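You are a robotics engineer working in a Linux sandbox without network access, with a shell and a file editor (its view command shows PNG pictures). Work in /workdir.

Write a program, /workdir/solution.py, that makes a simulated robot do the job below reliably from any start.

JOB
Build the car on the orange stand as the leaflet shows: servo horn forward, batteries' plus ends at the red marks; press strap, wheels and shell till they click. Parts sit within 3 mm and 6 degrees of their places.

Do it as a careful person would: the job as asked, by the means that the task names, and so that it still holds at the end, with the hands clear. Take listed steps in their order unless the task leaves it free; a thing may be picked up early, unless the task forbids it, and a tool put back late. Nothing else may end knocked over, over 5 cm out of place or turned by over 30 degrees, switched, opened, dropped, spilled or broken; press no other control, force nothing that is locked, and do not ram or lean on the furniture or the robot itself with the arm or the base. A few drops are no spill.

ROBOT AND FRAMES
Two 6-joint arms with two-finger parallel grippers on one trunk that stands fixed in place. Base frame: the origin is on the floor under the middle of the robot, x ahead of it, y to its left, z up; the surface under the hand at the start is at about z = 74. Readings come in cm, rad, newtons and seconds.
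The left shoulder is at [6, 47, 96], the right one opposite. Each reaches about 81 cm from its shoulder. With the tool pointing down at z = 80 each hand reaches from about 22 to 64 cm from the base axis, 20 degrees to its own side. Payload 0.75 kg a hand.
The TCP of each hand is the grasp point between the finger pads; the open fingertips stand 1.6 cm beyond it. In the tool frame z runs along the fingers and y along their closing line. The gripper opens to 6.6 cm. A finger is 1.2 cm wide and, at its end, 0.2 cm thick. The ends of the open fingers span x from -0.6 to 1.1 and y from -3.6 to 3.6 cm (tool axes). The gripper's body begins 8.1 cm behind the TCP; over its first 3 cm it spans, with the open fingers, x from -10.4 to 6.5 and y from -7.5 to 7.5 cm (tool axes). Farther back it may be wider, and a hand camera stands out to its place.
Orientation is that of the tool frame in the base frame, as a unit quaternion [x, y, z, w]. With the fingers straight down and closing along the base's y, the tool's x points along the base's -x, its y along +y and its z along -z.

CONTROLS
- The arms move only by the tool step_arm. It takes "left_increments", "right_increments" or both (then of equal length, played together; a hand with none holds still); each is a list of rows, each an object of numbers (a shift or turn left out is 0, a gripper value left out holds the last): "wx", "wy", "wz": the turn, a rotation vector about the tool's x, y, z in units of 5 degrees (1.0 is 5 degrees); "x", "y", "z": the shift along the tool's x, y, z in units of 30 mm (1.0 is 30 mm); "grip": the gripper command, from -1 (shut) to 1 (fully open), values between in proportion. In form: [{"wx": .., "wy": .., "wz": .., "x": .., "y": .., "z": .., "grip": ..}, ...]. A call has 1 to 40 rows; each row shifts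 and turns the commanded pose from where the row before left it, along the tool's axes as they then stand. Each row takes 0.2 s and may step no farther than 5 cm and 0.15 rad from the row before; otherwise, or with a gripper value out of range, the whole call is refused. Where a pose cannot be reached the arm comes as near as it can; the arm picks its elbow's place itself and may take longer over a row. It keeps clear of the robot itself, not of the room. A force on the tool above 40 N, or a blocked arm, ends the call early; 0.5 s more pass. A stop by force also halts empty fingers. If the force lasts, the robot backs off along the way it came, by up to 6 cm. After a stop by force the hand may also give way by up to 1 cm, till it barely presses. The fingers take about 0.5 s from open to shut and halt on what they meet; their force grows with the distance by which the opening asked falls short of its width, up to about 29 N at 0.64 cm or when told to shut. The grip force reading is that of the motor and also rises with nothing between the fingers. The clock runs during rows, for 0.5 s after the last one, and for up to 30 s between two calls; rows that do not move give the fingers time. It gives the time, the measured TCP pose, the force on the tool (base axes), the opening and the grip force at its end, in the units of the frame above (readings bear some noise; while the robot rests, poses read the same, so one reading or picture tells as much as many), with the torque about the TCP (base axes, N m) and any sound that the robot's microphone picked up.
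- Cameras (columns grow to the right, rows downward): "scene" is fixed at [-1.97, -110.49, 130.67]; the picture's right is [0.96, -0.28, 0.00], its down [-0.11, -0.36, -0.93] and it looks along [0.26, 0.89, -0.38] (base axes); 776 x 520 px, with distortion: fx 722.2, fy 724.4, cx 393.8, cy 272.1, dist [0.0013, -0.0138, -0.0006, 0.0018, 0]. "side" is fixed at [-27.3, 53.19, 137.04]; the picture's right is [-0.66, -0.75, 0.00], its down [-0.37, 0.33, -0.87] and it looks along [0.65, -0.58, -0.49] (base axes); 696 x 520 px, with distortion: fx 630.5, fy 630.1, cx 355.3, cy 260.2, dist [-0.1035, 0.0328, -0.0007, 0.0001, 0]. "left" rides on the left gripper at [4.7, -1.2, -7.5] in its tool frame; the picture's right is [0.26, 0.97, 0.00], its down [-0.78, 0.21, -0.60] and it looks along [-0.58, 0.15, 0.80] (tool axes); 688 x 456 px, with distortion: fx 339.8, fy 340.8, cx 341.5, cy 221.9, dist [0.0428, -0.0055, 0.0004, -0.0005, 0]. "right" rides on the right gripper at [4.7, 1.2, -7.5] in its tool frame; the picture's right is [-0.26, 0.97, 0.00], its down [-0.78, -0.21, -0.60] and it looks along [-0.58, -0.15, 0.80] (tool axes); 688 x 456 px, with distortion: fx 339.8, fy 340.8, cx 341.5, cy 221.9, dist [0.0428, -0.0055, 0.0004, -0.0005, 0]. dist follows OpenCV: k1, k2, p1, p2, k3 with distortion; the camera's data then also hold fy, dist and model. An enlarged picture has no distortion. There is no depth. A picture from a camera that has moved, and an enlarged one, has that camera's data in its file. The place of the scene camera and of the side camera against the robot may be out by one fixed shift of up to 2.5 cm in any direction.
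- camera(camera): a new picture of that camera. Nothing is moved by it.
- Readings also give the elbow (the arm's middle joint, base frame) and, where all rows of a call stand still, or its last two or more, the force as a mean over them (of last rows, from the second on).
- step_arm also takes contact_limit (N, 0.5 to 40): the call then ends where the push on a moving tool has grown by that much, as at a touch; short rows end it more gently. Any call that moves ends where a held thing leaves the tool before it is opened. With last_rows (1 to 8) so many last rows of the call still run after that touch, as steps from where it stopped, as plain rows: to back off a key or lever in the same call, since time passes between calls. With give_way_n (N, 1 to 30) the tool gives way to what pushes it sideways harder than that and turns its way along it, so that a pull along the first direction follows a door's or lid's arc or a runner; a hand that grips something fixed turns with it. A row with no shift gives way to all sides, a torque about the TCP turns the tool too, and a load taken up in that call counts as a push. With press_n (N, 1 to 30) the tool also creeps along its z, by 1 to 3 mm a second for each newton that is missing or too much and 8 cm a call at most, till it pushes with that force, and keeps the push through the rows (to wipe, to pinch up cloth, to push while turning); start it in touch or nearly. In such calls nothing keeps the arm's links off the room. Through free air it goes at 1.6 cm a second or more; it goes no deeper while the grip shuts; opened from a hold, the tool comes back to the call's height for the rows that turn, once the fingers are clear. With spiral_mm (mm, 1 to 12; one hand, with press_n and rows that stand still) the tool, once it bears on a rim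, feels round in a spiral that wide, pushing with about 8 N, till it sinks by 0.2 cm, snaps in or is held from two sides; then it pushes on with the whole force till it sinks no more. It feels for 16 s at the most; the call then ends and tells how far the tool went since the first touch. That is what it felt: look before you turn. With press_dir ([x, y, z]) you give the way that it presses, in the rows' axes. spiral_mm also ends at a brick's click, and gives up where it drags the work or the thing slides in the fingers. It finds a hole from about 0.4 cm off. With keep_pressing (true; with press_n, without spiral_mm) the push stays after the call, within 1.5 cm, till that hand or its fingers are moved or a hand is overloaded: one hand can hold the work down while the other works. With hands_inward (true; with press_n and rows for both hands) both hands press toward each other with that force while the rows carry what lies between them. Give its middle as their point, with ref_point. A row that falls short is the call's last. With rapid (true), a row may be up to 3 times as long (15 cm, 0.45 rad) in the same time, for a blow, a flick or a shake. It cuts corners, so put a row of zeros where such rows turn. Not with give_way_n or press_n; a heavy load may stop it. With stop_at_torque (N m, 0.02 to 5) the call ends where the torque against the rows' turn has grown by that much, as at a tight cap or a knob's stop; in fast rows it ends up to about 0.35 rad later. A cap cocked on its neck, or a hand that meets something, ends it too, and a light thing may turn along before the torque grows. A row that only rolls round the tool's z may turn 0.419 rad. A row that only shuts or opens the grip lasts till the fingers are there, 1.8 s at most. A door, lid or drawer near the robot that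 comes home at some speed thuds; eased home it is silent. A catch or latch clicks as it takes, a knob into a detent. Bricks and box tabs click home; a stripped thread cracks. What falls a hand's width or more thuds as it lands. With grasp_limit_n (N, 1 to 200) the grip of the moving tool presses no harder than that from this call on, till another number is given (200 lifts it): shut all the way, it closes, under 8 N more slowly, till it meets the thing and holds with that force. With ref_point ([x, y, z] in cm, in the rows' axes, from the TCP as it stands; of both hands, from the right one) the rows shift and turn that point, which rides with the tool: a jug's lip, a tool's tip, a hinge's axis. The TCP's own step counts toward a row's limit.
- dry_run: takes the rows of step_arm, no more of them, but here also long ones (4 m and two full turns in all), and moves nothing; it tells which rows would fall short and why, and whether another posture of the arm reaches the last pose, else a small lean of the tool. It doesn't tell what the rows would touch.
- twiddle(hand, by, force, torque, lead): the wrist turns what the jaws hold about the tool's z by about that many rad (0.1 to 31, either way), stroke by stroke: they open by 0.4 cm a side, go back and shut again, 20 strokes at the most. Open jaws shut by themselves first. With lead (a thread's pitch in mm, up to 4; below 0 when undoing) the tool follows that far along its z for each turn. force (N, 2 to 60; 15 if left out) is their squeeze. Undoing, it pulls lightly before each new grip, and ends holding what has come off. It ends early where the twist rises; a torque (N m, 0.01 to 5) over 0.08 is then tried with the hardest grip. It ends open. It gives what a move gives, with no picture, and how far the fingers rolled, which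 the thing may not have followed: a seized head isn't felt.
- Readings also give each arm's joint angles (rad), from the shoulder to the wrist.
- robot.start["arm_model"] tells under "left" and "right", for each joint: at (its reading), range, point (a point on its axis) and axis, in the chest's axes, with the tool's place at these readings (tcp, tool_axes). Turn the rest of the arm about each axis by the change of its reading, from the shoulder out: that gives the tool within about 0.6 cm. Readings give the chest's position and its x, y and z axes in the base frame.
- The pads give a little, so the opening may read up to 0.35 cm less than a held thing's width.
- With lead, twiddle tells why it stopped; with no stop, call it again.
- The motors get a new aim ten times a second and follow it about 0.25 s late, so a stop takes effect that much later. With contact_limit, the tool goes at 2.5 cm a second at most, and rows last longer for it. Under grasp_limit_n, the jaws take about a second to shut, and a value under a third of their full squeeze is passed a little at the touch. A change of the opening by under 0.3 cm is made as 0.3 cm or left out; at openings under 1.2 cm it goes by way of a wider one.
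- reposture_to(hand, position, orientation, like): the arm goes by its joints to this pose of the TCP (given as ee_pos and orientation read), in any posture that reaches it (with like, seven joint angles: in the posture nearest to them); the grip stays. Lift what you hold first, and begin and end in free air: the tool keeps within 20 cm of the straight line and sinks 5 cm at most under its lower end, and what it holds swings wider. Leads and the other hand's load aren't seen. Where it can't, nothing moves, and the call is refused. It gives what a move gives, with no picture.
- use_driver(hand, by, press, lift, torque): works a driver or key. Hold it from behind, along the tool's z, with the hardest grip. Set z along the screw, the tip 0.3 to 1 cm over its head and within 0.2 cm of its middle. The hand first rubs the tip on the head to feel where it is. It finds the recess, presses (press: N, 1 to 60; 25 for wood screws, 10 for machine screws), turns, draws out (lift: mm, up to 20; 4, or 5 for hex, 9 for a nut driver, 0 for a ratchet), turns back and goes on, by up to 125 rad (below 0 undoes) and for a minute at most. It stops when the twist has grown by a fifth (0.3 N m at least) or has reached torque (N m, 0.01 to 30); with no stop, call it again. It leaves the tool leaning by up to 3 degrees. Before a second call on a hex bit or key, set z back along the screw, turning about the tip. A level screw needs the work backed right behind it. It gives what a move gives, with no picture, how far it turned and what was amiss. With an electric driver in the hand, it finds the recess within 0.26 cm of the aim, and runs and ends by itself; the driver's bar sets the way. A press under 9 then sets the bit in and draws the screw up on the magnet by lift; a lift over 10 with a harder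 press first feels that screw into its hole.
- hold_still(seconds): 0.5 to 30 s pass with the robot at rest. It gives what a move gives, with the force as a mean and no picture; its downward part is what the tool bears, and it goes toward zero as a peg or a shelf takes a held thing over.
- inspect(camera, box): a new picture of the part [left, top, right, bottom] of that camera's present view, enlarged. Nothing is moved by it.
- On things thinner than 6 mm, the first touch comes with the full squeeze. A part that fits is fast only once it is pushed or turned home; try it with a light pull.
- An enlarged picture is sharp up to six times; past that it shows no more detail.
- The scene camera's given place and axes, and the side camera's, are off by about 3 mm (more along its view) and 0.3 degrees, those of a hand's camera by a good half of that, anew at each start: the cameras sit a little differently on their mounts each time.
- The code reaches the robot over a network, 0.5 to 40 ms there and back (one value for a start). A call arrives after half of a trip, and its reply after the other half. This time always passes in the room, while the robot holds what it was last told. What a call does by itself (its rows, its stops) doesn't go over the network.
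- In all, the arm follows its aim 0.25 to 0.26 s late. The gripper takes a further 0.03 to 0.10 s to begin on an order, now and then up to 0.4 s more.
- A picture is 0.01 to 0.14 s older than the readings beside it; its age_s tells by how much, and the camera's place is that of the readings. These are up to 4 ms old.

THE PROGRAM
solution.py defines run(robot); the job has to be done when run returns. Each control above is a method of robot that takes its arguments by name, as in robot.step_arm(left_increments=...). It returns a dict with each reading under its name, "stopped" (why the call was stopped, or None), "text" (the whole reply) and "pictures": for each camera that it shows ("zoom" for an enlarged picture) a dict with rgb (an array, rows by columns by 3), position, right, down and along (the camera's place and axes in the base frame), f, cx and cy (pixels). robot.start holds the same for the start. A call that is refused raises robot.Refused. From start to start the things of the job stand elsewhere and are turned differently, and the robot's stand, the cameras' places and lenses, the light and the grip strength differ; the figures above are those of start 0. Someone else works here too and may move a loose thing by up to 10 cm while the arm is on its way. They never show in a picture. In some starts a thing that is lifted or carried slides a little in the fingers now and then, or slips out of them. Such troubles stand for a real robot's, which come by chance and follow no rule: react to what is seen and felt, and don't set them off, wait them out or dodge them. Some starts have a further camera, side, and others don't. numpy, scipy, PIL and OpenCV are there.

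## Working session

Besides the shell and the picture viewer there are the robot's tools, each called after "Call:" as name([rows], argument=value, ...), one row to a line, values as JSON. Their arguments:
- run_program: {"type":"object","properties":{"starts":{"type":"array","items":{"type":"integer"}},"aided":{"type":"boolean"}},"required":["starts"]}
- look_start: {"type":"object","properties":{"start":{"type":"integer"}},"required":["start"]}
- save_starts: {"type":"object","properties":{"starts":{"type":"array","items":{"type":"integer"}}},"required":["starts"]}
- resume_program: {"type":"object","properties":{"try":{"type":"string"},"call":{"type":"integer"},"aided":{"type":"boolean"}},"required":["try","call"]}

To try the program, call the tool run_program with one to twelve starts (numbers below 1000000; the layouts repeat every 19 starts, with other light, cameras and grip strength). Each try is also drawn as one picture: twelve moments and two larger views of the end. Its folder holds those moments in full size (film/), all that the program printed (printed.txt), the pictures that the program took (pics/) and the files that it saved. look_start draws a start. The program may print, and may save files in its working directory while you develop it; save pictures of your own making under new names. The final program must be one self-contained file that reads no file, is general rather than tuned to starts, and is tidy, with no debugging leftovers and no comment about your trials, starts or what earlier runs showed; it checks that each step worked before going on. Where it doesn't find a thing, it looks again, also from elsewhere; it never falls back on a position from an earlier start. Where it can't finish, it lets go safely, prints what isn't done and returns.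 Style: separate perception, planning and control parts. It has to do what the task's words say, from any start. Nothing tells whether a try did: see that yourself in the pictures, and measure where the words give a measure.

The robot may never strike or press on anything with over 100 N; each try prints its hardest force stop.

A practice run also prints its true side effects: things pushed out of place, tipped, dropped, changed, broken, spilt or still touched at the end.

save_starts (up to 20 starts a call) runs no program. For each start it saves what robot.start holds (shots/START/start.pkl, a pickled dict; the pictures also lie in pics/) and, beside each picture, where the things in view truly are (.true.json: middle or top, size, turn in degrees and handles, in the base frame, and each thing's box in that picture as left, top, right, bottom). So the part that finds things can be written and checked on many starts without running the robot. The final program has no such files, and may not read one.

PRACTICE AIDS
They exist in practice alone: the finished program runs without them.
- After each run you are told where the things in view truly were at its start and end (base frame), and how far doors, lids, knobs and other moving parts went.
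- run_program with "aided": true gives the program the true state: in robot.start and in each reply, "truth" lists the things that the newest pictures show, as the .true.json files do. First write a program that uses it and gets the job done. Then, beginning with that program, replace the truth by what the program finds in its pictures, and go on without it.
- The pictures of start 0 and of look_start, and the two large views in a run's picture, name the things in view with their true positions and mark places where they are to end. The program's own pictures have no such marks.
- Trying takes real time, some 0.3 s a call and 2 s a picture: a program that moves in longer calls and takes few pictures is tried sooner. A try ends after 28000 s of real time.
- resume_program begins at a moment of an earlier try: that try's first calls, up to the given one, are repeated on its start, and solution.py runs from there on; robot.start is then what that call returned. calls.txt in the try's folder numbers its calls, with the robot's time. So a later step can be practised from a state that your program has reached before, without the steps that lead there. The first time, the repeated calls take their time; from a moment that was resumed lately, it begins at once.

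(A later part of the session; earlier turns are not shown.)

```bash
cd /workdir; cat src/60_job.py
```

```text
class Hands:
    """Both arms. One works while the other is parked."""

    def __init__(self, robot, scene):
        self.arms = self.right, self.left = Arm(robot, "right"), Arm(robot, "left")
        self.scene = scene
        self.active = None

    @property
    def other(self):
        return self.left if self.active is self.right else self.right

    def use(self, arm):
        if self.active is not arm:
            if self.active is not None:
                self.park()
                arm.read(self.active.reply)
            self.active = arm
            arm.sync()

    def park(self):
        self.travel(self.active, pointing_down((30, self.active.sign * 46, TABLE_Z + 23)))

    def travel(self, arm, goal, load=None, opening=None):
        """Goes to a tool pose round everything known; `load` is the part in the hand."""
        self.use(arm)
        points = hand_points(max(arm.opening, opening or 0))
        if load is not None:
            points = np.vstack([points, carry(load.held, load.kind.shape.corners[::3])])
        path = route(arm, arm.tool, goal, points, self.scene.obstacles(load), load is not None)
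        if path is None:
            raise Setback("there is no clear way for the hand")
        arm.follow(path, opening=opening)

    def look_at(self, arm, spot, unlike=None):
        """A view of the spot from some way off; None if the arm cannot get one."""
        tool = vantage(arm, np.asarray(spot, float), self.scene.obstacles(), unlike)
        if tool is None:
            return None
        self.travel(arm, tool, opening=FULL_OPENING)
        view = arm.look()[0]
        self.scene.note_base(self.right.calibration.base, self.left.calibration.base)
        return view


# ======================================================================================
# Control: looking about
# ======================================================================================

class Unseen(Setback):
    """A part does not show in the hand as it should."""


class Scout:
    """Takes the hand cameras to where they can fill in the scene."""
    LOOKS = 12

    def __init__(self, hands):
        self.hands, self.scene = hands, hands.scene
        self.chance = np.random.default_rng(0)

    def survey(self):
        hands, scene = self.hands, self.scene
        for arm in hands.arms:
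            arm.sync()
        for arm in hands.arms:
            arm.look()
            arm.follow(between(arm.joints, arm.calibration.joints(pointing_down((33, arm.sign * 34, TABLE_Z + 24)))))
            self.measure_fingers(arm)
        hands.active = hands.left
        views = self.find_stand(hands.right) + self.find_stand(hands.left)
        scene.fixtures.append((LEAFLET, find_leaflet(views, scene.stand)))
        note("leaflet", (inverse(scene.stand) @ scene.fixtures[-1][1])[:2, 3], yaw_of(scene.fixtures[-1][1]) / DEG)  #D
        for view in views[::-1]:
            scene.note_mat(view)
            scene.note_racks(view)
        self.search(*KINDS)
        front = hands.look_at(hands.active, carry(scene.stand, (-14, 4, -CHASSIS_HEIGHT)))
        if front is not None:
            scene.note_mat(front)

    @staticmethod
    def measure_fingers(arm):
        tips = [carry(arm.tool, list(itertools.product((-1.4, 1.1), sided(side, 3, 4.2), (-1.8, 0.4)))) for side in (-1, 1)]
        zooms = arm.look(*tips)[1:]
        for view in zooms:
            view.frame, view.hand = arm.calibration.mount, []
        mount, score = find_fingers(zooms, arm.opening)
        note("fingers", arm.side, difference(mount, arm.calibration.mount)[:3], score)  #D
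        if score > 0.5:
            arm.calibration.mount = mount

    def find_stand(self, arm):
        """Finds the stand or, if the other arm has, makes this arm's count of the grid's squares agree with it."""
        views, scene = [], self.scene
        spot = None if scene.stand is None else scene.stand[:3, 3]
        for y in (-16, -29, -4, 8, 21):
            if spot is None:
                self.hands.travel(arm, pointing_down((34, y, TABLE_Z + 24), lean=8 * DEG))
                views += arm.look()
                spot = next(iter(blobs(views[-1], "orange", TABLE_Z + 0.5, (6, 200), [])), None)
        for ahead, aside in ((-2, 5), (-2, 12), (-5, 0), (1, 8), (-5, 16)) if spot is not None else ():
            scene.fixtures.append((LEAFLET_ZONE, pose((*spot[:2], TABLE_Z))))
            wide = self.hands.look_at(arm, (spot[0] + ahead, spot[1] + arm.sign * aside, TABLE_Z + 3))
            scene.fixtures.pop()
            spots = [] if wide is None else blobs(wide, "orange", TABLE_Z + 0.5, (3, 200), [])
            if not spots:
                continue
            views.append(wide)
            spot = np.mean([other for other in spots if np.linalg.norm(other - spots[0]) < 12], axis=0)
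            rough = recognise([wide], STAND, np.r_[spot[:2], TABLE_Z], [pose(CHASSIS_HEIGHT * Z)], [], finalists=4).frame
            prior = stiffness((1, 1, 0.03), np.array([0.1, 0.1, 3]) * DEG)
            seen = Sighting([arm.zoom(wide, carry(rough, STAND.corners))], STAND, rough, prior, [], 0.2)
            note("stand", arm.side, seen)  #D
            if seen.beats(0.55, 0.5, 0.5):
                scene.stand = seen.frame if scene.stand is None else scene.stand
                shift = GRID * np.round((scene.stand - seen.frame)[:3, 3] / GRID)
                arm.calibration.origin += shift
                for view in views:
                    view.reframe(pose(shift))
                return views
        raise Setback("the stand is not to be seen")

    @staticmethod
    def enlarge(arm, wide, kind, middle, extra=0.0):
        reach = 1.5 * kind.shape.radius * np.array([1, 1, 0.5]) + extra
        return arm.zoom(wide, middle + reach * np.vstack([np.eye(3), -np.eye(3)]))

    def notice(self, arm, wide, kinds):
        """Adds to the scene the parts of these kinds that a view shows lying flat."""
        scene = self.scene
        scene.note_mat(wide)
        scene.note_racks(wide)
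        for kind in kinds:
            ready = kind not in (BATTERIES, WHEELS) or scene.has_racks(kind)
            for spot in scene.spots(wide, kind)[:6] if ready and scene.missing(kind) else ():
                if scene.missing(kind) and not hidden(wide, spot[None], scene.shapes(), 0.3)[0]:
                    scene.parts += filter(None, [scene.identify(self.enlarge(arm, wide, kind, scene.floor(spot) + Z), kind, spot)])

    def notice_askew(self, arm, wide, kind):
        """Looks from a second side at what else in a view may be a part of this kind."""
        scene = self.scene
        spots = scene.spots_on_chassis(wide, kind)[:2] + scene.spots(wide, kind)[:2]
        for spot, first in [(spot, self.enlarge(arm, wide, kind, spot, 1.0)) for spot in spots]:
            for arm in (self.hands.active, self.hands.other) if scene.missing(kind) else ():
                second = self.hands.look_at(arm, spot, first)
                if second is not None:
                    scene.parts += filter(None, [scene.identify_askew([first, self.enlarge(arm, second, kind, spot, 1.0)], kind, spot)])
                    break

    def search(self, *kinds):
        """Looks where most is still unseen until all parts of these kinds are found, first where one was lost."""
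        hands, scene, hint = self.hands, self.scene, self.scene.last_seen.get(kinds[0])
        centre, spread = (carry(scene.stand, (-4, 6, 0)), 24) if hint is None else (hint, 10)
        odds = scene.vacant() / (1 + (np.linalg.norm((scene.cells - centre)[..., :2], axis=-1) / spread) ** 2) ** 2
        odds *= 0.2 + 0.8 * cv2.dilate(scene.bare.astype(np.uint8), np.ones((21, 21), np.uint8))
        for look in range(self.LOOKS):
            if not any(scene.missing(kind) for kind in kinds):
                return
            scores = cv2.blur(odds, (41, 21)) * np.where(scene.cells[..., 1] * hands.active.sign > -6, 1, 0.6)
            cell = np.unravel_index((scores * self.chance.uniform(0.9, 1, scores.shape)).argmax(), scores.shape)
            spot = hint if hint is not None and not look else scene.cells[cell]
            arm = hands.active if spot[1] * hands.active.sign > -6 else hands.other
            wide = hands.look_at(arm, spot)
            note(" search", [kind.name for kind in kinds if scene.missing(kind)], spot[:2], arm.side, wide is not None)  #D
            odds *= 1 - 0.7 * np.exp(-(np.linalg.norm(scene.cells - spot, axis=-1) / 8) ** 2)
            if wide is not None:
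                KEEP.append(("search", "motor", wide, pose(spot)))  #D
                self.notice(arm, wide, kinds)
                odds[scene.in_sight(wide)] *= 0.05
                if hint is not None and scene.missing(kinds[0]):
                    self.notice_askew(arm, wide, kinds[0])

    def sight_again(self, arm, part):
        wide = arm.look()[0]
        self.scene.note_mat(wide)
        return self.scene.identify(self.enlarge(arm, wide, part.kind, part.middle), part.kind, part.middle, part)

    def check_source(self, move):
        """Looks at the part from just above it, and if need be from one side too. True if it lies about where the move
        expects it, None if it is not to be seen."""
        arm, part, above = move.arm, move.part, move.arm.tool
        found = self.sight_again(arm, part)
        aside = None if found else side_glance(arm, self.scene.obstacles())
        if aside is not None:
            self.hands.travel(arm, aside)
            found = self.sight_again(arm, part)
            self.hands.travel(arm, above)
        if found is None:
            return None
        part.frame, part.propped, part.views = found.frame, found.propped, found.views
        source = part.kind.twin_near(part.frame, move.source)
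        change, move.source = difference(source, move.source), source
        return np.linalg.norm(change[:3]) < 1.0 and np.linalg.norm(change[3:]) < 12 * DEG

    def check_hold(self, move):
        """Measures how the part lies in the hand, and returns the views."""
        arm, part = move.arm, move.part
        if not arm.holds(move.grip):
            raise Setback(f"the {part.kind.name} has left the hand")
        wide = arm.look()[0]
        tool = wide.frame @ inverse(arm.calibration.mount)
        fellows = [other.frame for other in self.scene.parts if other.kind is part.kind and other is not part]
        wide.hand = [(finger_mask(move.grip.width), tool)] + [(part.kind.backdrop, frame) for frame in fellows]
        zoom = arm.zoom(wide, carry(tool @ part.held, 1.5 * part.kind.shape.corners))
        seen = find_held(zoom, part, tool)
        KEEP.append(("hold", part.kind.name, zoom, seen.frame, tool @ part.held))  #D
        change = difference(inverse(tool) @ seen.frame, part.held); note("  hold", change[:3], change[3:] / DEG, seen.edges, seen.colours, seen.visible)  #D
        if seen.edges < 0.45:
            raise Unseen(f"the {part.kind.name} is not to be seen in the hand")
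        part.frame = spokes_up_front([zoom], seen.frame, seen.frame) if part.kind is WHEELS else seen.frame
        part.held = inverse(tool) @ part.frame
        if part.frame is not seen.frame:
            raise Setback("the wheel is the wrong way round in the hand")
        return [wide, zoom]

    def sight_seats(self, arm, parts):
        """Sights parts near their seats from here and from one side. Each view is set right by the stand in it."""
        scene, looks = self.scene, []
        for tool in (None, side_glance(arm, scene.obstacles())):
            if tool is not None:
                self.hands.travel(arm, tool)
            views = arm.look(*[carry(part.frame, 1.5 * part.kind.shape.corners) for part in parts])
            looks.append((scene.note_stand(views[:2]), views[1:]))
        for stand, zooms in looks:
            for zoom in zooms:
                zoom.reframe(scene.stand @ inverse(stand))
        sightings = {part: scene.find_near([zooms[k] for _, zooms in looks], part) for k, part in enumerate(parts)}
        for k, part in enumerate(parts): KEEP.extend(("seat", part.kind.name, zooms[k], sightings[part].frame) for _, zooms in looks)  #D
        return sightings


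# ======================================================================================
# Control: the job
# ======================================================================================

class Lost(Setback):
    """A part is not where it was thought to be."""

    def __init__(self, part):
        super().__init__(f"the {part.kind.name} is not where it was")
        self.part = part


class Builder:
    ATTEMPTS = 14
    PUSHES = 8, 11, 14, 17, 20, 24
    FEELERS = 0.08 * np.array([[(0, 0), (0, 0), (1, 0), (-1, 0)], [(0, 0), (0, 1), (0, -1), (0, 0)],
                               [(0, 0), (1, 1), (-1, -1), (1, -1)], [(0, 0), (-1, 1), (2, 0), (-2, 0)]])

    def __init__(self, robot):
        self.scene = Scene()
        self.hands = Hands(robot, self.scene)
        self.scout = Scout(self.hands)
        self.move = None

    def build(self):
        """Works at the first step that is not done, until none is left."""
        self.scout.survey()
        attempts, setback = dict.fromkeys(STEPS, 0), None
        while self.scene.undone():
            step = self.scene.undone()[0]
            attempts[step] += 1
            if attempts[step] > self.ATTEMPTS:
                raise Setback(f"{step.title}: {setback or 'it does not sit right'}")
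            try:
                if setback is not None:
                    self.recover(setback)
                setback = None
                if self.move is None and not self.scene.loose(step.kind):
                    self.scout.search(step.kind)
                if step in self.scene.undone():
                    self.advance(step)
            except Setback as trouble:
                note("!!", type(trouble).__name__, trouble, "call", len(TRACE))  #D
                setback = trouble

    def advance(self, step):
        """Makes one move towards a step, or goes on with the one that is under way."""
        if self.move is None:
            move = plan_move(self.scene, step, self.hands.arms, self.hands.active)
            if move is None:
                for part in self.scene.loose(step.kind):
                    part.barred = []
                    if not (part.propped and part.kind is WHEELS):
                        self.scene.forget(part)
                raise Setback(f"no {step.kind.name} can be reached")
            note("##", step.title, move.arm.side, move.step is not None, "from", move.source[:3, 3], "to", move.target[:3, 3], "cost", move.cost, "call", len(TRACE))  #D
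            self.pick(move)
        if self.move.step is None:
            self.set_down(self.move)
        else:
            self.fit(self.move)

    def recover(self, setback):
        """Gets the hand free after a setback. A part that is gone is sought; one that gives trouble twice is laid down."""
        arm, move = self.hands.active, self.move
        arm.sync()
        lost = setback.part if isinstance(setback, Lost) else None
        if move is not None and arm.holds(move.grip):
            move.mishaps += 1
            if move.mishaps > 1:
                self.give_up(move)
        elif move is not None:
            lost, self.move = move.part, None
            lost.frame, lost.held = arm.tool @ lost.held, None
        if arm.tool[2, 3] < TABLE_Z + CHASSIS_HEIGHT + 4:
            arm.slide(raised_pose(arm, arm.tool, 2.5))
        if lost in self.scene.parts:
            self.scene.forget(lost)
            self.scout.search(lost.kind)
            if self.scene.missing(lost.kind) and isinstance(setback, Lost):
                self.scene.parts.append(lost)

    def give_up(self, move):
        """Turns a move into one that lays the part down again."""
        target = plan_put_down(self.scene, move)
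        move.target = move.landing = move.source if target is None else target
        move.step = move.second = None

    # ---- taking a part and putting it down

    def pick(self, move):
        arm, part, grip = move.arm, move.part, move.grip
        self.hands.travel(arm, move.source @ grip.frame @ pose(-3.5 * Z), opening=FULL_OPENING)
        there = self.scout.check_source(move)
        if there is None:
            raise Lost(part)
        if not there:
            self.scene.last_seen[part.kind] = part.middle
            raise Setback(f"the {part.kind.name} has moved")
        tool = move.source @ grip.frame
        opening = widest_opening(tool, grip, self.scene.obstacles(part))
        arm.slide(tool @ pose(-2.3 * Z), opening)
        approach = Approach(arm, tool, -tool[:3, 2])
        part.barred, part.views = part.barred + [tool], []
        approach.rehearse(1.2)
        for tries_left in (2, 1, 0):
            if not approach.settle(np.array([0.15, min(0.12, (opening - grip.width) / 3), 0.1]) + 0.02 * (2 - tries_left)):
                if approach.gap > 0.4 or not (tries_left or approach.within(0.3)):
                    raise Setback(f"the fingers do not get round the {part.kind.name}")
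                if tries_left:
                    continue
            arm.set_opening(0)
            note("  grasp", arm.opening, grip.width, "from", opening, approach.error @ tool[:3, :3])  #D
            if not arm.holds(grip):
                arm.set_opening(opening)
                raise Setback(f"the fingers missed the {part.kind.name}")
            if approach.gap > -0.14 or not tries_left:
                break
            arm.set_opening(opening)
        offset = difference(inverse(arm.tool) @ move.source, inverse(grip.frame)) * (1, 0, 1, 0, 1, 0)
        part.held, part.barred, self.move = nudged(inverse(grip.frame), offset), [], move
        arm.slide(raised_pose(arm, move.first.away(arm.tool, 2.2), 0))

    def let_go(self, move, clear):
        arm, part = move.arm, move.part
        part.frame, part.held, self.move = move.landing, None, None
        arm.set_opening(max(arm.opening + 0.33, widest_opening(arm.tool, move.grip, self.scene.obstacles(part), LET_GO, part.kind.berth)))
        arm.slide(raised_pose(arm, clear, 0))
        arm.set_opening(FULL_OPENING)

    def set_down(self, move):
        """Lays the part on the mat. Where it has far to topple, or is not to be seen in the hand, it is then sought anew."""
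        arm, part, doubtful = move.arm, move.part, move.part.kind.misfit(move.target, move.landing) > 3
        self.hands.travel(arm, raised_pose(arm, move.target @ inverse(part.held), 2.3), part)
        try:
            self.scout.check_hold(move)
        except Unseen:
            doubtful = True
        approach = Approach(arm, move.target @ inverse(part.held), Z)
        approach.rehearse(1.2)
        approach.settle(0.2)
        part.propped = part.propped and part.kind.misfit(move.target, move.source) < 0.6
        self.let_go(move, shifted(arm.tool, 3 * Z) if move.second is None else move.second.away(arm.tool, 3))
        if doubtful:
            self.scene.forget(part)
            self.scout.search(part.kind)

    # ---- fitting a part

    def fit(self, move):
        arm, part, step, kind = move.arm, move.part, move.step, move.part.kind
        entry = self.scene.stand[:3, :3] @ step.entry
        hover = shifted(move.target @ inverse(part.held), (kind.lead + 0.45) * entry)
        self.hands.travel(arm, raised_pose(arm, hover, 1.5), part)
        for failures, feelers in enumerate(self.FEELERS):
            arm.slide(shifted(move.target @ inverse(part.held), (kind.lead + 0.45) * entry))
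            stand = self.scene.note_stand(self.scout.check_hold(move))
            move.target = kind.twin_near(stand @ step.release, move.target)
            approach = Approach(arm, move.target @ inverse(part.held), entry)
            note("  room", hand_room(approach.goal, move.grip.width, self.scene.obstacles(part)), strain(arm, approach.goal))  #D
            if hand_room(approach.goal, move.grip.width, self.scene.obstacles(part)) < kind.berth - 0.14 or strain(arm, approach.goal) == np.inf:
                break
            arm.heard = ""
            self.guarded(move, approach.rehearse, kind.lead + 0.1)
            if self.peck(move, approach, feelers) if kind.poise is None else self.lay_in(move, approach, 0.14 + 0.06 * failures):
                self.let_go(move, shifted(arm.tool, 3 * Z))
                return self.confirm(arm, part, step)
            approach.stroke(kind.lead + 1.2, kind.lead + 0.5)
        move.mishaps += 1
        raise Setback(f"the {kind.name} does not go in")

    @staticmethod
    def guarded(move, action, *arguments):
        """A stop by force only cuts the action short, as long as the part is still held."""
        try:
            action(*arguments)
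        except Interrupted as stop:
            note("    stop", stop)  #D
            if not move.arm.holds(move.grip):
                raise
            move.arm.sync()

    def peck(self, move, approach, feelers):
        """Pecks round the seat until the part is in its mouth, and takes it home. False if it would not go."""
        arm, kind, entry = move.arm, move.part.kind, approach.back
        sideways = np.array([self.scene.stand[:3, 0], np.cross(entry, self.scene.stand[:3, 0])])
        for feeler in feelers:
            self.guarded(move, approach.rehearse, kind.lead + 0.1)
            self.guarded(move, approach.stroke, kind.lead + 1.2, kind.mouth / 3, feeler @ sideways)
            note("    peck", approach.error, approach.misses[-2:])  #D
            self.guarded(move, arm.push, -5 * entry)
            note("    push", approach.error, arm.reply[arm.side + "_force"], arm.heard)  #D
            for force in self.PUSHES if kind.clicks else ():
                if approach.gap < kind.mouth and not arm.clicked:
                    self.guarded(move, arm.push, -force * entry)
                    note("    press", force, approach.error, arm.reply[arm.side + "_force"], arm.heard)  #D
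            arm.hold()
            if arm.clicked or approach.gap < kind.mouth and (not kind.clicks or self.is_fast(move, approach)):
                return True
        return False

    def is_fast(self, move, approach):
        """Tries with a light pull whether a part that gave no click holds all the same."""
        deepest = approach.gap
        self.guarded(move, move.arm.stroke, shifted(move.arm.tool, 0.7 * approach.back))
        note("    pull", approach.error)  #D
        move.arm.hold()
        return approach.gap < min(deepest, 0.15) + 0.15

    @staticmethod
    def lay_in(move, approach, sag):
        """Lowers a tilted part into its bay and eases its low end against the stop there. False if it did not get there,
        or if the hand sank by more than `sag` meanwhile."""
        arm, heel = move.arm, -unit(move.target[:3, 0] * (1, 1, 0))
        for _ in range(2):
            if not approach.settle((0.1, 0.1, 0.15), 4):
                continue
            for force in (3, 5, 7):
                if force < 7 or approach.error @ heel < 0.12:
                    arm.push(force * heel)
                    note("    heel", force, approach.error @ np.c_[heel, np.cross(Z, heel), Z])  #D
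            arm.hold()
            along, across, above = approach.error @ np.c_[heel, np.cross(Z, heel), Z]
            note("    laid", along, across, above)  #D
            if 0.03 < along < 0.38 and abs(across) < 0.12 and -sag < above < 0.26:
                return True
        return False

    def confirm(self, arm, part, step):
        """Unless it has clicked, looks at the part just fitted and at its fellows. One that is not right counts as loose."""
        scene, kind = self.scene, part.kind
        part.step, part.frame, part.propped = step, scene.stand @ step.seat, True
        if arm.clicked:
            return
        fellows = [other for other in scene.parts if other.kind is kind and other.step and not kind.clicks and other is not part]
        for other, seen in self.scout.sight_seats(arm, [part] + fellows).items():
            note("  seated", other.step.title, (inverse(scene.stand) @ seen.frame)[:3, 3] - other.step.seat[:3, 3], kind.misfit(seen.frame, other.frame), seen.edges, seen.colours, seen.visible, TRUTH(other))  #D
            if seen.visible < 0.15:
                continue
            if not seen.beats(0.5, 0.2, 0.15):
                scene.forget(other)
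            elif kind.misfit(seen.frame, other.frame) > kind.play:
                other.step, other.frame = None, seen.frame

    def withdraw(self):
        """Lays down whatever is in the hand, and gets the hands clear."""
        if self.move is not None:
            self.give_up(self.move)
            self.set_down(self.move)
        if self.hands.active is not None:
            self.hands.park()


def run(robot):
    builder = Builder(robot)
    for task in (builder.build, builder.withdraw):
        try:
            task()
        except (Setback, robot.Refused) as trouble:
            print("Stopped:", trouble)
    undone = [step.title for step in builder.scene.undone()]
    print("Not done: " + ", ".join(undone) if undone else "The car is built.")
    return builder  #D
```

```bash
cd /workdir; cat src/20_camera.py src/25_fit.py src/27_find.py
```

```text
# ======================================================================================
# Perception: pictures and the mat's grid
# ======================================================================================

class View:
    """A picture with its lens; `frame` is the camera's pose (x right, y down, z ahead)."""

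    def __init__(self, picture, frame=None):
        self.rgb = picture["rgb"]
        self.height, self.width = self.rgb.shape[:2]
        self.f = picture["f"]
        self.lens = np.array([[self.f, 0, picture["cx"]],
                              [0, picture.get("fy", self.f), picture["cy"]], [0, 0, 1]])
        self.distortion = np.array(picture.get("dist", np.zeros(5)), float)
        axes = np.array([picture["right"], picture["down"], picture["along"]]).T
        self.stated = pose(picture["position"], Rotation.from_matrix(axes).as_matrix())
        self.frame = self.stated if frame is None else frame
        self.mat, self.hand = MAT_COLOUR, []
        self.maps = {}

    def reframe(self, change):
        self.frame, self.hand = change @ self.frame, [(shape, change @ frame) for shape, frame in self.hand]

    def rays(self, pixels):
        """Directions in the camera's frame, with z = 1."""
        pixels = np.asarray(pixels, float).reshape(-1, 1, 2)
        flat = cv2.undistortPoints(pixels, self.lens, self.distortion).reshape(-1, 2) if len(pixels) else pixels[:, 0]
        return np.c_[flat, np.ones(len(flat))]

    def pixels(self, local):
        """Where points of the camera's frame show in the picture."""
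        depth = np.maximum(local[..., 2], 0.05)
        x, y = np.clip(local[..., 0] / depth, -4, 4), np.clip(local[..., 1] / depth, -4, 4)
        k1, k2, p1, p2, _ = self.distortion
        r2 = np.minimum(x * x + y * y, 2.0)
        radial = 1 + k1 * r2 + k2 * r2 * r2
        u = x * radial + 2 * p1 * x * y + p2 * (r2 + 2 * x * x)
        v = y * radial + p1 * (r2 + 2 * y * y) + 2 * p2 * x * y
        return np.stack([u * self.lens[0, 0] + self.lens[0, 2], v * self.lens[1, 1] + self.lens[1, 2]], -1)

    def project(self, points):
        return self.pixels(carry(inverse(self.frame), points))

    def on_plane(self, pixels, height):
        """World points at the given height that show at these pixels."""
        directions = self.rays(pixels) @ self.frame[:3, :3].T
        origin = self.frame[:3, 3]
        return origin + directions * ((height - origin[2]) / np.minimum(directions[:, 2:], -1e-3))

    def box_round(self, points):
        """A box of the picture's shape round these points, a sixth of the picture or more."""
        pixels, size = self.project(points), np.array([self.width, self.height])
        low, high = np.clip(pixels.min(0), 0, size), np.clip(pixels.max(0), 0, size)
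        half = size * np.clip(((high - low + 12) / size).max(), 1 / 6, 0.9) / 2
        middle = np.clip((low + high) / 2, half, size - half)
        return [int(v) for v in np.r_[middle - half, middle + half]]

    def inside(self, pixels, border=0):
        u, v = pixels[..., 0], pixels[..., 1]
        return (u >= border) & (v >= border) & (u <= self.width - 1 - border) & (v <= self.height - 1 - border)


def line_points(view):
    """Sub-pixel points on the mat's pale lines, and the lines' directions there."""
    image = view.rgb.astype(np.float32)
    red, green, blue = cv2.split(cv2.GaussianBlur(image, (0, 0), 2.0))
    on_mat = (blue > 1.04 * red) & (green > 1.03 * red) & (blue < 2.2 * red) & (green > 45)
    on_mat = cv2.erode(on_mat.astype(np.uint8), np.ones((3, 3), np.uint8)) > 0
    grey = cv2.GaussianBlur(0.6 * image[..., 0] + 0.4 * image[..., 1], (0, 0), 1.3)
    gy, gx = np.gradient(grey)
    gxy, gxx = np.gradient(gx)
    gyy = np.gradient(gy, axis=0)
    mean, spread = (gxx + gyy) / 2, np.hypot((gxx - gyy) / 2, gxy)
    across, along = mean - spread, mean + spread
    ridge = on_mat & (-across > 0.004 * grey) & (np.abs(along) < -0.4 * across)
    ridge[:4] = ridge[-4:] = ridge[:, :4] = ridge[:, -4:] = False
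    rows, columns = np.nonzero(ridge)
    angle = 0.5 * np.arctan2(-2 * gxy[ridge], gyy[ridge] - gxx[ridge])
    normal = np.c_[np.cos(angle), np.sin(angle)]
    offset = normal * (-(gx[ridge] * normal[:, 0] + gy[ridge] * normal[:, 1]) / across[ridge])[:, None]
    centred = (np.abs(offset) <= 0.55).all(1)
    points, normal = (np.c_[columns, rows] + offset)[centred], normal[centred]
    flanks = [sample(grey, points + side * 5 * normal) for side in (-1, 1)]
    even = np.abs(flanks[0] - flanks[1]) < 0.1 * flanks[0]
    return points[even], np.c_[-normal[:, 1], normal[:, 0]][even]


def sample(image, pixels):
    """Bilinear values of an image at an array of pixels of any shape."""
    flat = np.asarray(pixels, np.float32).reshape(-1, 2)
    if not len(flat):
        return np.zeros(np.shape(pixels)[:-1] + image.shape[2:], np.float32)
    padded = np.resize(flat, (-(-len(flat) // 256), 256, 2))
    values = cv2.remap(image, padded, None, cv2.INTER_LINEAR, borderMode=cv2.BORDER_REPLICATE)
    return values.reshape(-1, *image.shape[2:])[:len(flat)].reshape(np.shape(pixels)[:-1] + image.shape[2:])


def line_pieces(view, points, rays):
    """Straight runs of line points: the normal of each one's plane through the camera, and its size."""
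    marks = np.zeros((view.height, view.width), np.uint8)
    cells = np.round(points).astype(int)
    marks[cells[:, 1], cells[:, 0]] = 1
    labels = cv2.connectedComponents(marks)[1][cells[:, 1], cells[:, 0]]
    normals, sizes = [], []
    for label in np.nonzero(np.bincount(labels) >= 8)[0]:
        members = unit(rays[labels == label])
        values, vectors = np.linalg.eigh(members.T @ members)
        if math.sqrt(max(values[0], 0) / len(members)) * view.f < 0.5:
            normals.append(vectors[:, 0])
            sizes.append(len(members))
    return np.reshape(normals, (-1, 3)), np.array(sizes, float)


def square_to_grid(normals, sizes, rotation):
    """Turns the camera until the straight runs lie along the world's x and y."""
    for reach in (0.16, 0.12, 0.08, 0.05, 0.03, 0.02, 0.02):
        world = normals @ rotation.T
        axes = np.eye(3)[(np.abs(world[:, 1]) < np.abs(world[:, 0])).astype(int)]
        residuals, jacobian = (world * axes).sum(1), np.cross(world, axes)
        weights = tukey(residuals, reach) * np.minimum(sizes, 40) ** 2
        step = np.linalg.solve(jacobian.T @ (jacobian * weights[:, None]) + 5 * np.eye(3),
                               jacobian.T @ (weights * residuals))
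        rotation = turn(-step) @ rotation
    return rotation


def snap_to_grid(view, rays, planes, frame):
    """The camera pose nearest to `frame` that puts the line points on the grid, with its quality."""
    rotation, position = frame[:3, :3], frame[:3, 3].copy()
    world = planes @ rotation.T
    axis = (np.abs(world[:, 0]) < np.abs(world[:, 1])).astype(int)
    directions = unit(rays) @ rotation.T
    usable = (np.abs(world[:, :2]).min(1) < 0.1) & (directions[:, 2] < -0.25)
    if min(np.count_nonzero(usable & (axis == a)) for a in (0, 1)) < 25:
        return frame, 0, np.inf
    rays, axis, directions = rays[usable], axis[usable], directions[usable]
    index = np.arange(len(rays))
    heights = (position[2] - TABLE_Z) + np.arange(-1.5, 1.5, 0.03)
    slopes = directions[index, axis] / -directions[:, 2]
    phases = np.exp(2j * np.pi * heights[:, None] * slopes / GRID) * directions[:, 2] ** 2
    sums = np.array([phases[:, axis == a].sum(1) for a in (0, 1)])
    best = np.abs(sums).sum(0).argmax()
    position[2] = TABLE_Z + heights[best]
    position[:2] += wrap(-np.angle(sums[:, best]) * GRID / (2 * np.pi) - position[:2], GRID)
    frame = pose(position, rotation)
    for reach in (9, 6, 4, 2.5, 1.5, 1, 1):
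        directions = rays @ frame[:3, :3].T
        depth = (frame[2, 3] - TABLE_Z) / np.maximum(-directions[:, 2], 1e-3)
        spans = directions * depth[:, None]
        gradient = np.eye(3)[axis]
        gradient[:, 2] = directions[index, axis] / np.maximum(-directions[:, 2], 1e-3)
        scale = view.f / depth / np.linalg.norm((gradient @ frame[:3, :3])[:, :2], axis=1)
        residuals = wrap((frame[:3, 3] + spans)[index, axis], GRID) * scale
        jacobian = np.c_[gradient, np.cross(spans, gradient)] * scale[:, None]
        weights = tukey(residuals, np.minimum(reach, 0.3 * GRID * scale)) * (GRID * scale > 6)
        information = jacobian.T @ (jacobian * weights[:, None]) + 1e-3 * np.eye(6)
        frame = nudged(frame, -np.linalg.solve(information, jacobian.T @ (weights * residuals)))
    doubt = 1.5 * math.sqrt(np.trace(np.linalg.inv(information)[:3, :3]))
    return frame, int(np.count_nonzero(weights > 0.4)), doubt


def camera_from_grid(view, guess):
    """The camera's true pose as the grid shows it, or None where too little of it is seen."""
    points, tangents = line_points(view)
    if len(points) < 120:
        return None
    rays = view.rays(points)
    planes = unit(np.cross(rays, view.rays(points + tangents)))
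    normals, sizes = line_pieces(view, points, rays)
    starts = [guess]
    if len(sizes) > 5:
        starts.append(pose(guess[:3, 3], square_to_grid(normals, sizes, guess[:3, :3])))
    frame, count, doubt = max((snap_to_grid(view, rays, planes, start) for start in starts), key=lambda r: r[1])
    view.grid_quality = count, len(points), doubt  #D
    if count < max(150, 0.3 * len(points)) or doubt > 0.06:
        return None
    frame[:2, 3] = guess[:2, 3] + wrap(frame[:2, 3] - guess[:2, 3], GRID)
    return frame


# ======================================================================================
# Perception: fitting a shape's edges to pictures
# ======================================================================================

def paint_map(view, paint):
    """A picture that is high where the given paint is; for plain paints, the log brightness."""
    if paint not in view.maps:
        red, green, blue = cv2.split(cv2.GaussianBlur(view.rgb.astype(np.float32), (0, 0), 0.8))
        if paint == "red":
            result = 2.5 * (red - green) / (red + green + 30)
        elif paint == "orange":
            result = 2.0 * (red - blue) / (red + blue + 30)
        elif paint == "yellow":
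            result = 2.0 * (0.5 * (red + green) - blue) / (0.5 * (red + green) + blue + 30)
        elif paint == "blue":
            result = 2.5 * (blue - 0.5 * (red + green)) / (blue + 0.5 * (red + green) + 30)
        elif paint in ("white", "paper"):
            result = np.log(np.minimum(red, blue) + 12)
        elif paint in ("black", "rack"):
            result = -np.log(np.maximum(red, blue) + 12)
        else:
            result = np.log(0.4 * red + 0.4 * green + 0.2 * blue + 12)
        view.maps[paint] = result
    return view.maps[paint]


class Outline:
    """Points on the edges that a shape shows to a view, each with the picture's edges near it."""

    def __init__(self, view, shape, frame, obstacles, reach, spacing):
        eye = carry(inverse(frame), view.frame[:3, 3])
        starts, ends, first, second = shape.edges.transpose(1, 0, 2)
        sight = unit(eye - (starts + ends) / 2)
        facing = np.array([(first * sight).sum(1), (second * sight).sum(1)])
        rim = (facing.max(0) > 0) & (facing.min(0) <= 0)
        crease = (facing.min(0) > 0.1) & ((first * second).sum(1) < 0.75)
        lengths = np.linalg.norm(view.project(carry(frame, starts)) - view.project(carry(frame, ends)), axis=1)
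        wanted = (rim | crease) & ~(shape.rough_edges & (unit(eye)[2] > 0.35))
        counts = np.diff(np.floor(np.r_[0, np.cumsum(np.minimum(lengths, 1500) * wanted)] / spacing)).astype(int)
        edge = np.repeat(np.arange(len(counts)), counts)
        share = (np.arange(len(edge)) - np.repeat(np.cumsum(counts) - counts, counts) + 0.5) / counts[edge]
        points = starts[edge] + (ends - starts)[edge] * share[:, None]
        seen = view.inside(view.project(carry(frame, points)), reach + 2)
        seen[seen] = ~shape.hides(eye, points[seen])
        seen[seen] = ~hidden(view, carry(frame, points[seen]), obstacles)
        edge, self.points, self.view = edge[seen], points[seen], view
        self.pixels = view.project(carry(frame, self.points))
        tangents = unit(view.project(carry(frame, self.points + 0.01 * unit(ends - starts)[edge])) - self.pixels)
        self.normals = np.c_[-tangents[:, 1], tangents[:, 0]]
        outward = view.project(carry(frame, self.points + 0.01 * (first + second)[edge])) - self.pixels
        self.normals *= np.where((self.normals * outward).sum(1) < 0, -1, 1)[:, None]
        self.paints = np.where(rim[edge] & ~np.isin(shape.edge_paints[edge], ("brass", "tyre")), shape.edge_paints[edge], "grey")
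        self.search(tangents, reach)

    def search(self, tangents, reach):
        """Finds the steps in each point's profile; a painted rim has to step down outwards."""
        steps = np.arange(-reach - 2, reach + 3)
        spots = (self.pixels[:, None, None] + steps[:, None, None] * self.normals[:, None, None]
                 + np.array([-2, 0, 2])[:, None] * tangents[:, None, None])
        slopes = np.zeros((len(spots), len(steps) - 2))
        for paint in set(self.paints):
            chosen = self.paints == paint
            profiles = sample(paint_map(self.view, paint), spots[chosen]).mean(2)
            drop = profiles[:, :-2] - profiles[:, 2:]
            slopes[chosen] = np.abs(drop) if paint == "grey" else np.maximum(drop, 0)
        before, here, after = slopes[:, :-2], slopes[:, 1:-1], slopes[:, 2:]
        peak = (here > before) & (here >= after) & (here > 0.035)
        self.offsets = steps[2:-2] + np.where(peak, (before - after) / np.minimum(2 * (before + after - 2 * here), -1e-9), 0)
        self.strengths = np.where(peak, here / (here + 0.15), 0) * np.where(self.paints == "grey", 0.6, 1)[:, None]

    def match(self, frame, width):
        """For each point the miss to its best edge in pixels, and the weight of that match."""
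        moved = ((self.view.project(carry(frame, self.points)) - self.pixels) * self.normals).sum(1)
        misses = moved[:, None] - self.offsets
        weights = self.strengths * np.exp(-0.5 * (misses / width) ** 2)
        best = np.arange(len(misses)), weights.argmax(1)
        return misses[best], weights[best]

    def jacobian(self, frame):
        camera = self.view.frame
        world = carry(frame, self.points)
        local = carry(inverse(camera), world)
        gradient = np.c_[self.normals, -(self.normals * local[:, :2]).sum(1) / local[:, 2]]
        gradient = (gradient * (self.view.f / local[:, 2:])) @ camera[:3, :3].T
        return np.c_[gradient, np.cross(world - frame[:3, 3], gradient)]


def stiffness(shifts, turns, axes=None):
    """Information matrix of a pose that is known within these spreads along and about the axes."""
    basis = np.kron(np.eye(2), np.eye(3) if axes is None else axes)
    return basis @ np.diag(1 / np.r_[np.broadcast_to(shifts, 3), np.broadcast_to(turns, 3)] ** 2) @ basis.T


def fit_shape(views, shape, start, prior, obstacles=(), reach=0.25, anchor=None, spacing=6):
    """Refines a shape's pose. Returns it with the share of its outline that lies on edges, and with how crisply
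    it does, where short sides count almost as much as long ones."""
    frame, anchor = start, start if anchor is None else anchor
    while True:
        scales = [v.f / np.linalg.norm(v.frame[:3, 3] - frame[:3, 3]) for v in views]
        reaches = [int(np.clip(reach * scale, 3, 40)) for scale in scales]
        outlines = [Outline(v, shape, frame, obstacles, r, spacing) for v, r in zip(views, reaches)]
        if sum(len(o.points) for o in outlines) < 12:
            return frame, 0.0, 0.0
        for share in (0.6, 0.45, 0.35, 0.28):
            information, pull = prior.copy(), prior @ difference(frame, anchor)
            for outline, pixels in zip(outlines, reaches):
                misses, weights = outline.match(frame, pixels * share)
                jacobian = outline.jacobian(frame)
                weights = weights / (2 * pixels * share) ** 2
                information += jacobian.T @ (jacobian * weights[:, None])
                pull += jacobian.T @ (weights * misses)
            frame = nudged(frame, -np.linalg.solve(information, pull))
        if max(reaches) <= 5:
            break
        reach *= 0.55
    weights = np.concatenate([o.match(frame, 1.2 + 0.008 * scale)[1] for o, scale in zip(outlines, scales)])
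    rarity = np.concatenate([np.exp(6 * (o.normals @ o.normals.T - 1)).sum(1) ** -0.8 for o in outlines])
    return frame, np.minimum(weights / 0.25, 1).mean(), np.average(np.minimum(weights / 0.5, 1), weights=rarity)


# ======================================================================================
# Perception: finding things by their colours
# ======================================================================================

def mat_colour(view):
    image = cv2.GaussianBlur(view.rgb, (0, 0), 1.0)[::3, ::3].astype(np.float32)
    red, green, blue = cv2.split(image)
    on_mat = (blue > 1.12 * red) & (green > 1.06 * red) & (blue < 1.7 * red) & (green > 60)
    return np.median(image[on_mat], axis=0) if on_mat.mean() > 0.02 else MAT_COLOUR


def band(values, *limits):
    """Rises from 0 to 1 between the first two limits, and falls again between any further two."""
    return np.interp(values, limits, (0, 1, 1, 0)[:len(limits)]).astype(np.float32)


def likeness(rgb, mat):
    """For each paint, how much each pixel looks like it, with the mat as the standard of colour."""
    image = rgb.astype(np.float32) * (MAT_COLOUR / mat / MAT_COLOUR[2]) + 0.02
    hue, depth, light = cv2.split(cv2.cvtColor(image, cv2.COLOR_RGB2HSV))
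    hue, blueness = wrap(hue - 120, 360) + 120, band(1 - image[..., 1] / image[..., 2], 0.125, 0.175)
    pale, dim = 1 - band(depth, 0.13, 0.21), 1 - band(depth, 0.3, 0.5)
    return {
        "red": band(hue, -30, -18, 11, 18) * band(depth, 0.3, 0.45) * band(light, 0.2, 0.3),
        "orange": band(hue, 3, 10, 26, 32) * band(depth, 0.45, 0.58) * band(light, 0.15, 0.25),
        "yellow": band(hue, 34, 41, 60, 70) * band(depth, 0.42, 0.55) * band(light, 0.35, 0.5),
        "brass": band(hue, 20, 30, 60, 75) * band(depth, 0.12, 0.25),
        "blue": band(hue, 195, 203, 235, 250) * blueness * band(depth, 0.2, 0.28) * band(light, 0.22, 0.32),
        "white": pale * band(light, 0.6, 0.9),
        "paper": (1 - band(depth, 0.2, 0.3)) * (1 - band(hue, 100, 180)) * band(light, 0.5, 0.7),
        "grey": np.maximum(pale, dim * (1 - band(light, 0.5, 0.7))) * band(light, 0.15, 0.3),
        "tyre": dim * (1 - band(light, 0.7, 0.95)),
        "rack": dim * (1 - band(light, 0.52, 0.68)),
        "black": (1 - band(light, 0.28, 0.5)) * (1 - band(depth, 0.5, 0.7)),
        "mat": band(hue, 165, 185, 225, 240) * band(depth, 0.08, 0.15, 0.4, 0.5) * band(light, 0.4, 0.55) * (1 - blueness)}


def colours(view):
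    if "colours" not in view.maps:
        view.maps["colours"] = likeness(cv2.GaussianBlur(view.rgb, (0, 0), 0.7), view.mat)
    return view.maps["colours"]


def hidden(view, points, obstacles, margin=0.0):
    covered = np.zeros(len(points), bool)
    for shape, frame in [*view.hand, *obstacles]:
        local = inverse(frame)
        eye = carry(local, view.frame[:3, 3])
        targets = eye + shape.span * (carry(local, points) - eye)
        near = np.nonzero(shape.bounds.hides(eye, targets, -0.7) & ~covered)[0]
        covered[near] = shape.hides(eye, targets[near], min(shape.slack, -margin) if margin else shape.slack)
    return covered


def blobs(view, paint, height, areas, obstacles, flat=()):
    """Middles of the patches of a paint whose area at that height is within the range, largest first.
    What obstacles hide is left out, and so is what shows against the `flat` things."""
    rows, columns = np.nonzero(colours(view)[paint][::2, ::2] > 0.5)
    if not len(rows):
        return []
    points = view.on_plane(2.0 * np.c_[columns, rows], height)
    usable = (points[:, :2] > REACHABLE[0]).all(1) & (points[:, :2] < REACHABLE[1]).all(1)
    usable[usable] = ~hidden(view, points[usable], obstacles, 0.25)
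    usable[usable] = ~hidden(view, view.on_plane(2.0 * np.c_[columns, rows][usable], TABLE_Z), flat, 0.25)
    rows, columns, points = rows[usable], columns[usable], points[usable]
    marks = np.zeros((view.height // 2 + 1, view.width // 2 + 1), np.uint8)
    marks[rows, columns] = 1
    labels = cv2.connectedComponents(cv2.dilate(marks, np.ones((3, 3), np.uint8)))[1][rows, columns]
    sizes = (2 * carry(inverse(view.frame), points)[:, 2] / view.f) ** 2
    found = [(sizes[labels == label].sum(), points[labels == label].mean(0)) for label in np.unique(labels)]
    return [middle for area, middle in sorted(found, key=lambda pair: -pair[0]) if areas[0] < area < areas[1]]


class Patch:
    """The part of a view round a place, against which paintings of a shape are matched."""
    RADIUS = 26

    def __init__(self, view, shape, middle, slide, obstacles):
        self.view, self.shape = view, shape
        depth = carry(inverse(view.frame), middle)[2]
        slant = np.linalg.norm(middle - view.frame[:3, 3]) / depth
        self.scale = self.RADIUS * depth / (shape.radius * view.f * slant)
        self.slide = int(slide * self.RADIUS / shape.radius) + 1
        self.size = 2 * (self.RADIUS + 4)
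        span = self.size + 2 * self.slide
        self.corner = view.project(middle) - span / 2 / self.scale
        pixels = self.corner + np.stack(np.meshgrid(np.arange(span), np.arange(span)), -1) / self.scale
        flat = pixels.reshape(-1, 2)
        self.seen = (view.inside(flat) & ~hidden(view, view.on_plane(flat, middle[2]), obstacles)).reshape(span, span)
        smooth = cv2.GaussianBlur(view.rgb, (0, 0), max(0.5, 0.4 / self.scale))
        self.likeness = likeness(sample(smooth, pixels), view.mat)
        self.evidence = {paint: ((self.likeness[paint] - 0.3 - 0.5 * self.likeness["mat"]) / 0.7 * self.seen).astype(np.float32)
                         for paint in shape.paints}

    def painting(self, frame):
        """For each pixel the number of the paint that the shape shows there, or -1."""
        canvas = np.full((self.size, self.size), -1, np.int16)
        offsets = self.view.project(carry(frame, self.shape.corners)) - self.view.project(carry(frame, self.shape.middle))
        pixels = np.round((offsets * self.scale + self.size / 2) * 16).astype(np.int32)
        middles = carry(frame, self.shape.middles)
        for k in np.argsort(middles[:, 2] - 0.1 * np.linalg.norm(middles - self.view.frame[:3, 3], axis=1)):
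            outline = cv2.convexHull(pixels[self.shape.first_corner[k]:self.shape.first_corner[k + 1]])
            cv2.fillConvexPoly(canvas, outline, self.shape.paints.index(self.shape.solids[k].paint), shift=4)
        return canvas

    def match(self, frame):
        """The pose slid sideways to where the colours agree best, and the evidence for it."""
        canvas = self.painting(frame)
        scores = sum(cv2.matchTemplate(self.evidence[paint], (canvas == k).astype(np.float32), cv2.TM_CCORR)
                     for k, paint in enumerate(self.shape.paints))
        _, score, _, place = cv2.minMaxLoc(scores)
        middle = carry(frame, self.shape.middle)
        pixel = self.corner + (np.array(place) + self.size / 2) / self.scale
        return shifted(frame, self.view.on_plane(pixel, middle[2])[0] - middle), score

    def agreement(self, frame):
        """How well the visible part of the shape has its colours (1 at best), and how much of it is visible."""
        canvas, inner = self.painting(frame), np.s_[self.slide:-self.slide, self.slide:-self.slide]
        visible = np.count_nonzero(self.seen[inner] & (canvas >= 0))
        score = sum(self.evidence[paint][inner][canvas == k].sum() for k, paint in enumerate(self.shape.paints))
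        return score / max(visible, 1), visible / max(np.count_nonzero(canvas >= 0), 1)


class Sighting:
    """A fitted pose with the share of its outline on edges, the agreement of its colours, and the share in view."""

    def __init__(self, views, shape, start, prior, obstacles, reach):
        self.frame, self.edges, self.crispness = fit_shape(views, shape, start, prior, obstacles, reach)
        patches = [Patch(view, shape, carry(self.frame, shape.middle), 0, obstacles) for view in views]
        self.colours, self.visible = max((patch.agreement(self.frame) for patch in patches), key=lambda pair: pair[1])
        self.merit = self.edges + self.colours

    def beats(self, edges, colours, visible):
        return self.edges > edges and self.colours > colours and self.visible > visible

    def __str__(self): return "%s yaw %d up %.2f  %.2f %.2f %.2f" % (self.frame[:3, 3], yaw_of(self.frame) / DEG, self.frame[2, 2], self.edges, self.colours, self.visible)  #D


ON_TABLE = stiffness((1, 1, 0.01), (0.2 * DEG, 0.2 * DEG, 20 * DEG))
PROPPED = stiffness((0.1, 0.1, 0.03), 1.5 * DEG)


def recognise(views, shape, spot, rests, obstacles, prior=ON_TABLE, finalists=3):
    """The best sighting of a shape that lies near a spot in one of these ways, turned anyhow."""
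    frames = [flat_pose(*spot, yaw) @ rest for rest in rests for yaw in np.arange(0, 360, 12) * DEG]
    frames = [shifted(frame, (spot - carry(frame, shape.middle)) * (1, 1, 0)) for frame in frames]
    middle = np.mean([carry(frame, shape.middle) for frame in frames], axis=0)
    patch = Patch(views[-1], shape, middle, 0.2 + 0.9 * shape.radius, obstacles)
    chosen = []
    for frame, _ in sorted((patch.match(patch.match(frame)[0]) for frame in frames), key=lambda pair: -pair[1]):
        if len(chosen) < finalists and all(np.linalg.norm(difference(frame, other)[3:]) > 30 * DEG for other in chosen):
            turned = (patch.match(nudged(frame, np.r_[0, 0, 0, 0, 0, yaw * DEG])) for yaw in (0, -3, 3, -6, 6))
            chosen.append(max(turned, key=lambda pair: pair[1])[0])
    return max((Sighting(views, shape, frame, prior, obstacles, 0.2 + 0.08 * shape.radius) for frame in chosen),
               key=lambda sighting: sighting.merit)


def recognise_askew(views, kind, spot, obstacles):
    """Sightings from two sides of a part that lies near a spot in any attitude."""
    shape, eyes = kind.shape, np.array([view.frame[:3, 3] for view in views])
    patches = [Patch(view, shape, spot, 1.5 + 0.6 * shape.radius, obstacles) for view in views]

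    def match(frame):
        slid, scores = zip(*(patch.match(frame) for patch in patches))
        sights = unit([carry(other, shape.middle) for other in slid] - eyes)
        across = np.eye(3) - sights[:, :, None] * sights[:, None]
        middle = np.linalg.solve(across.sum(0), np.einsum("kij,kj->i", across, eyes))
        miss = np.linalg.norm(across[0] @ (middle - eyes[0]))
        return shifted(frame, middle - carry(frame, shape.middle)), sum(scores) * tukey(miss, 0.4 * shape.radius)

    def best(frames):
        return sorted(map(match, frames), key=lambda pair: -pair[1])

    chosen = []
    for frame, _ in best(frame for frame, _ in best(pose(spot - way @ shape.middle, way) for way in kind.attitudes())[:150]):
        if len(chosen) < 10 and all(kind.misfit(frame, other) > 0.5 * shape.radius for other in chosen):
            chosen.append(frame)
    for span in (9 * DEG, 5 * DEG, 3 * DEG):
        chosen = [best(nudged(frame, np.r_[0, 0, 0, span * axis]) for axis in (0 * X, X, Y, Z, -X, -Y, -Z))[0][0] for frame in chosen]
    return [Sighting(views, shape, frame, stiffness(0.5, 10 * DEG), obstacles, 0.2 + 0.06 * shape.radius) for frame in chosen]
```

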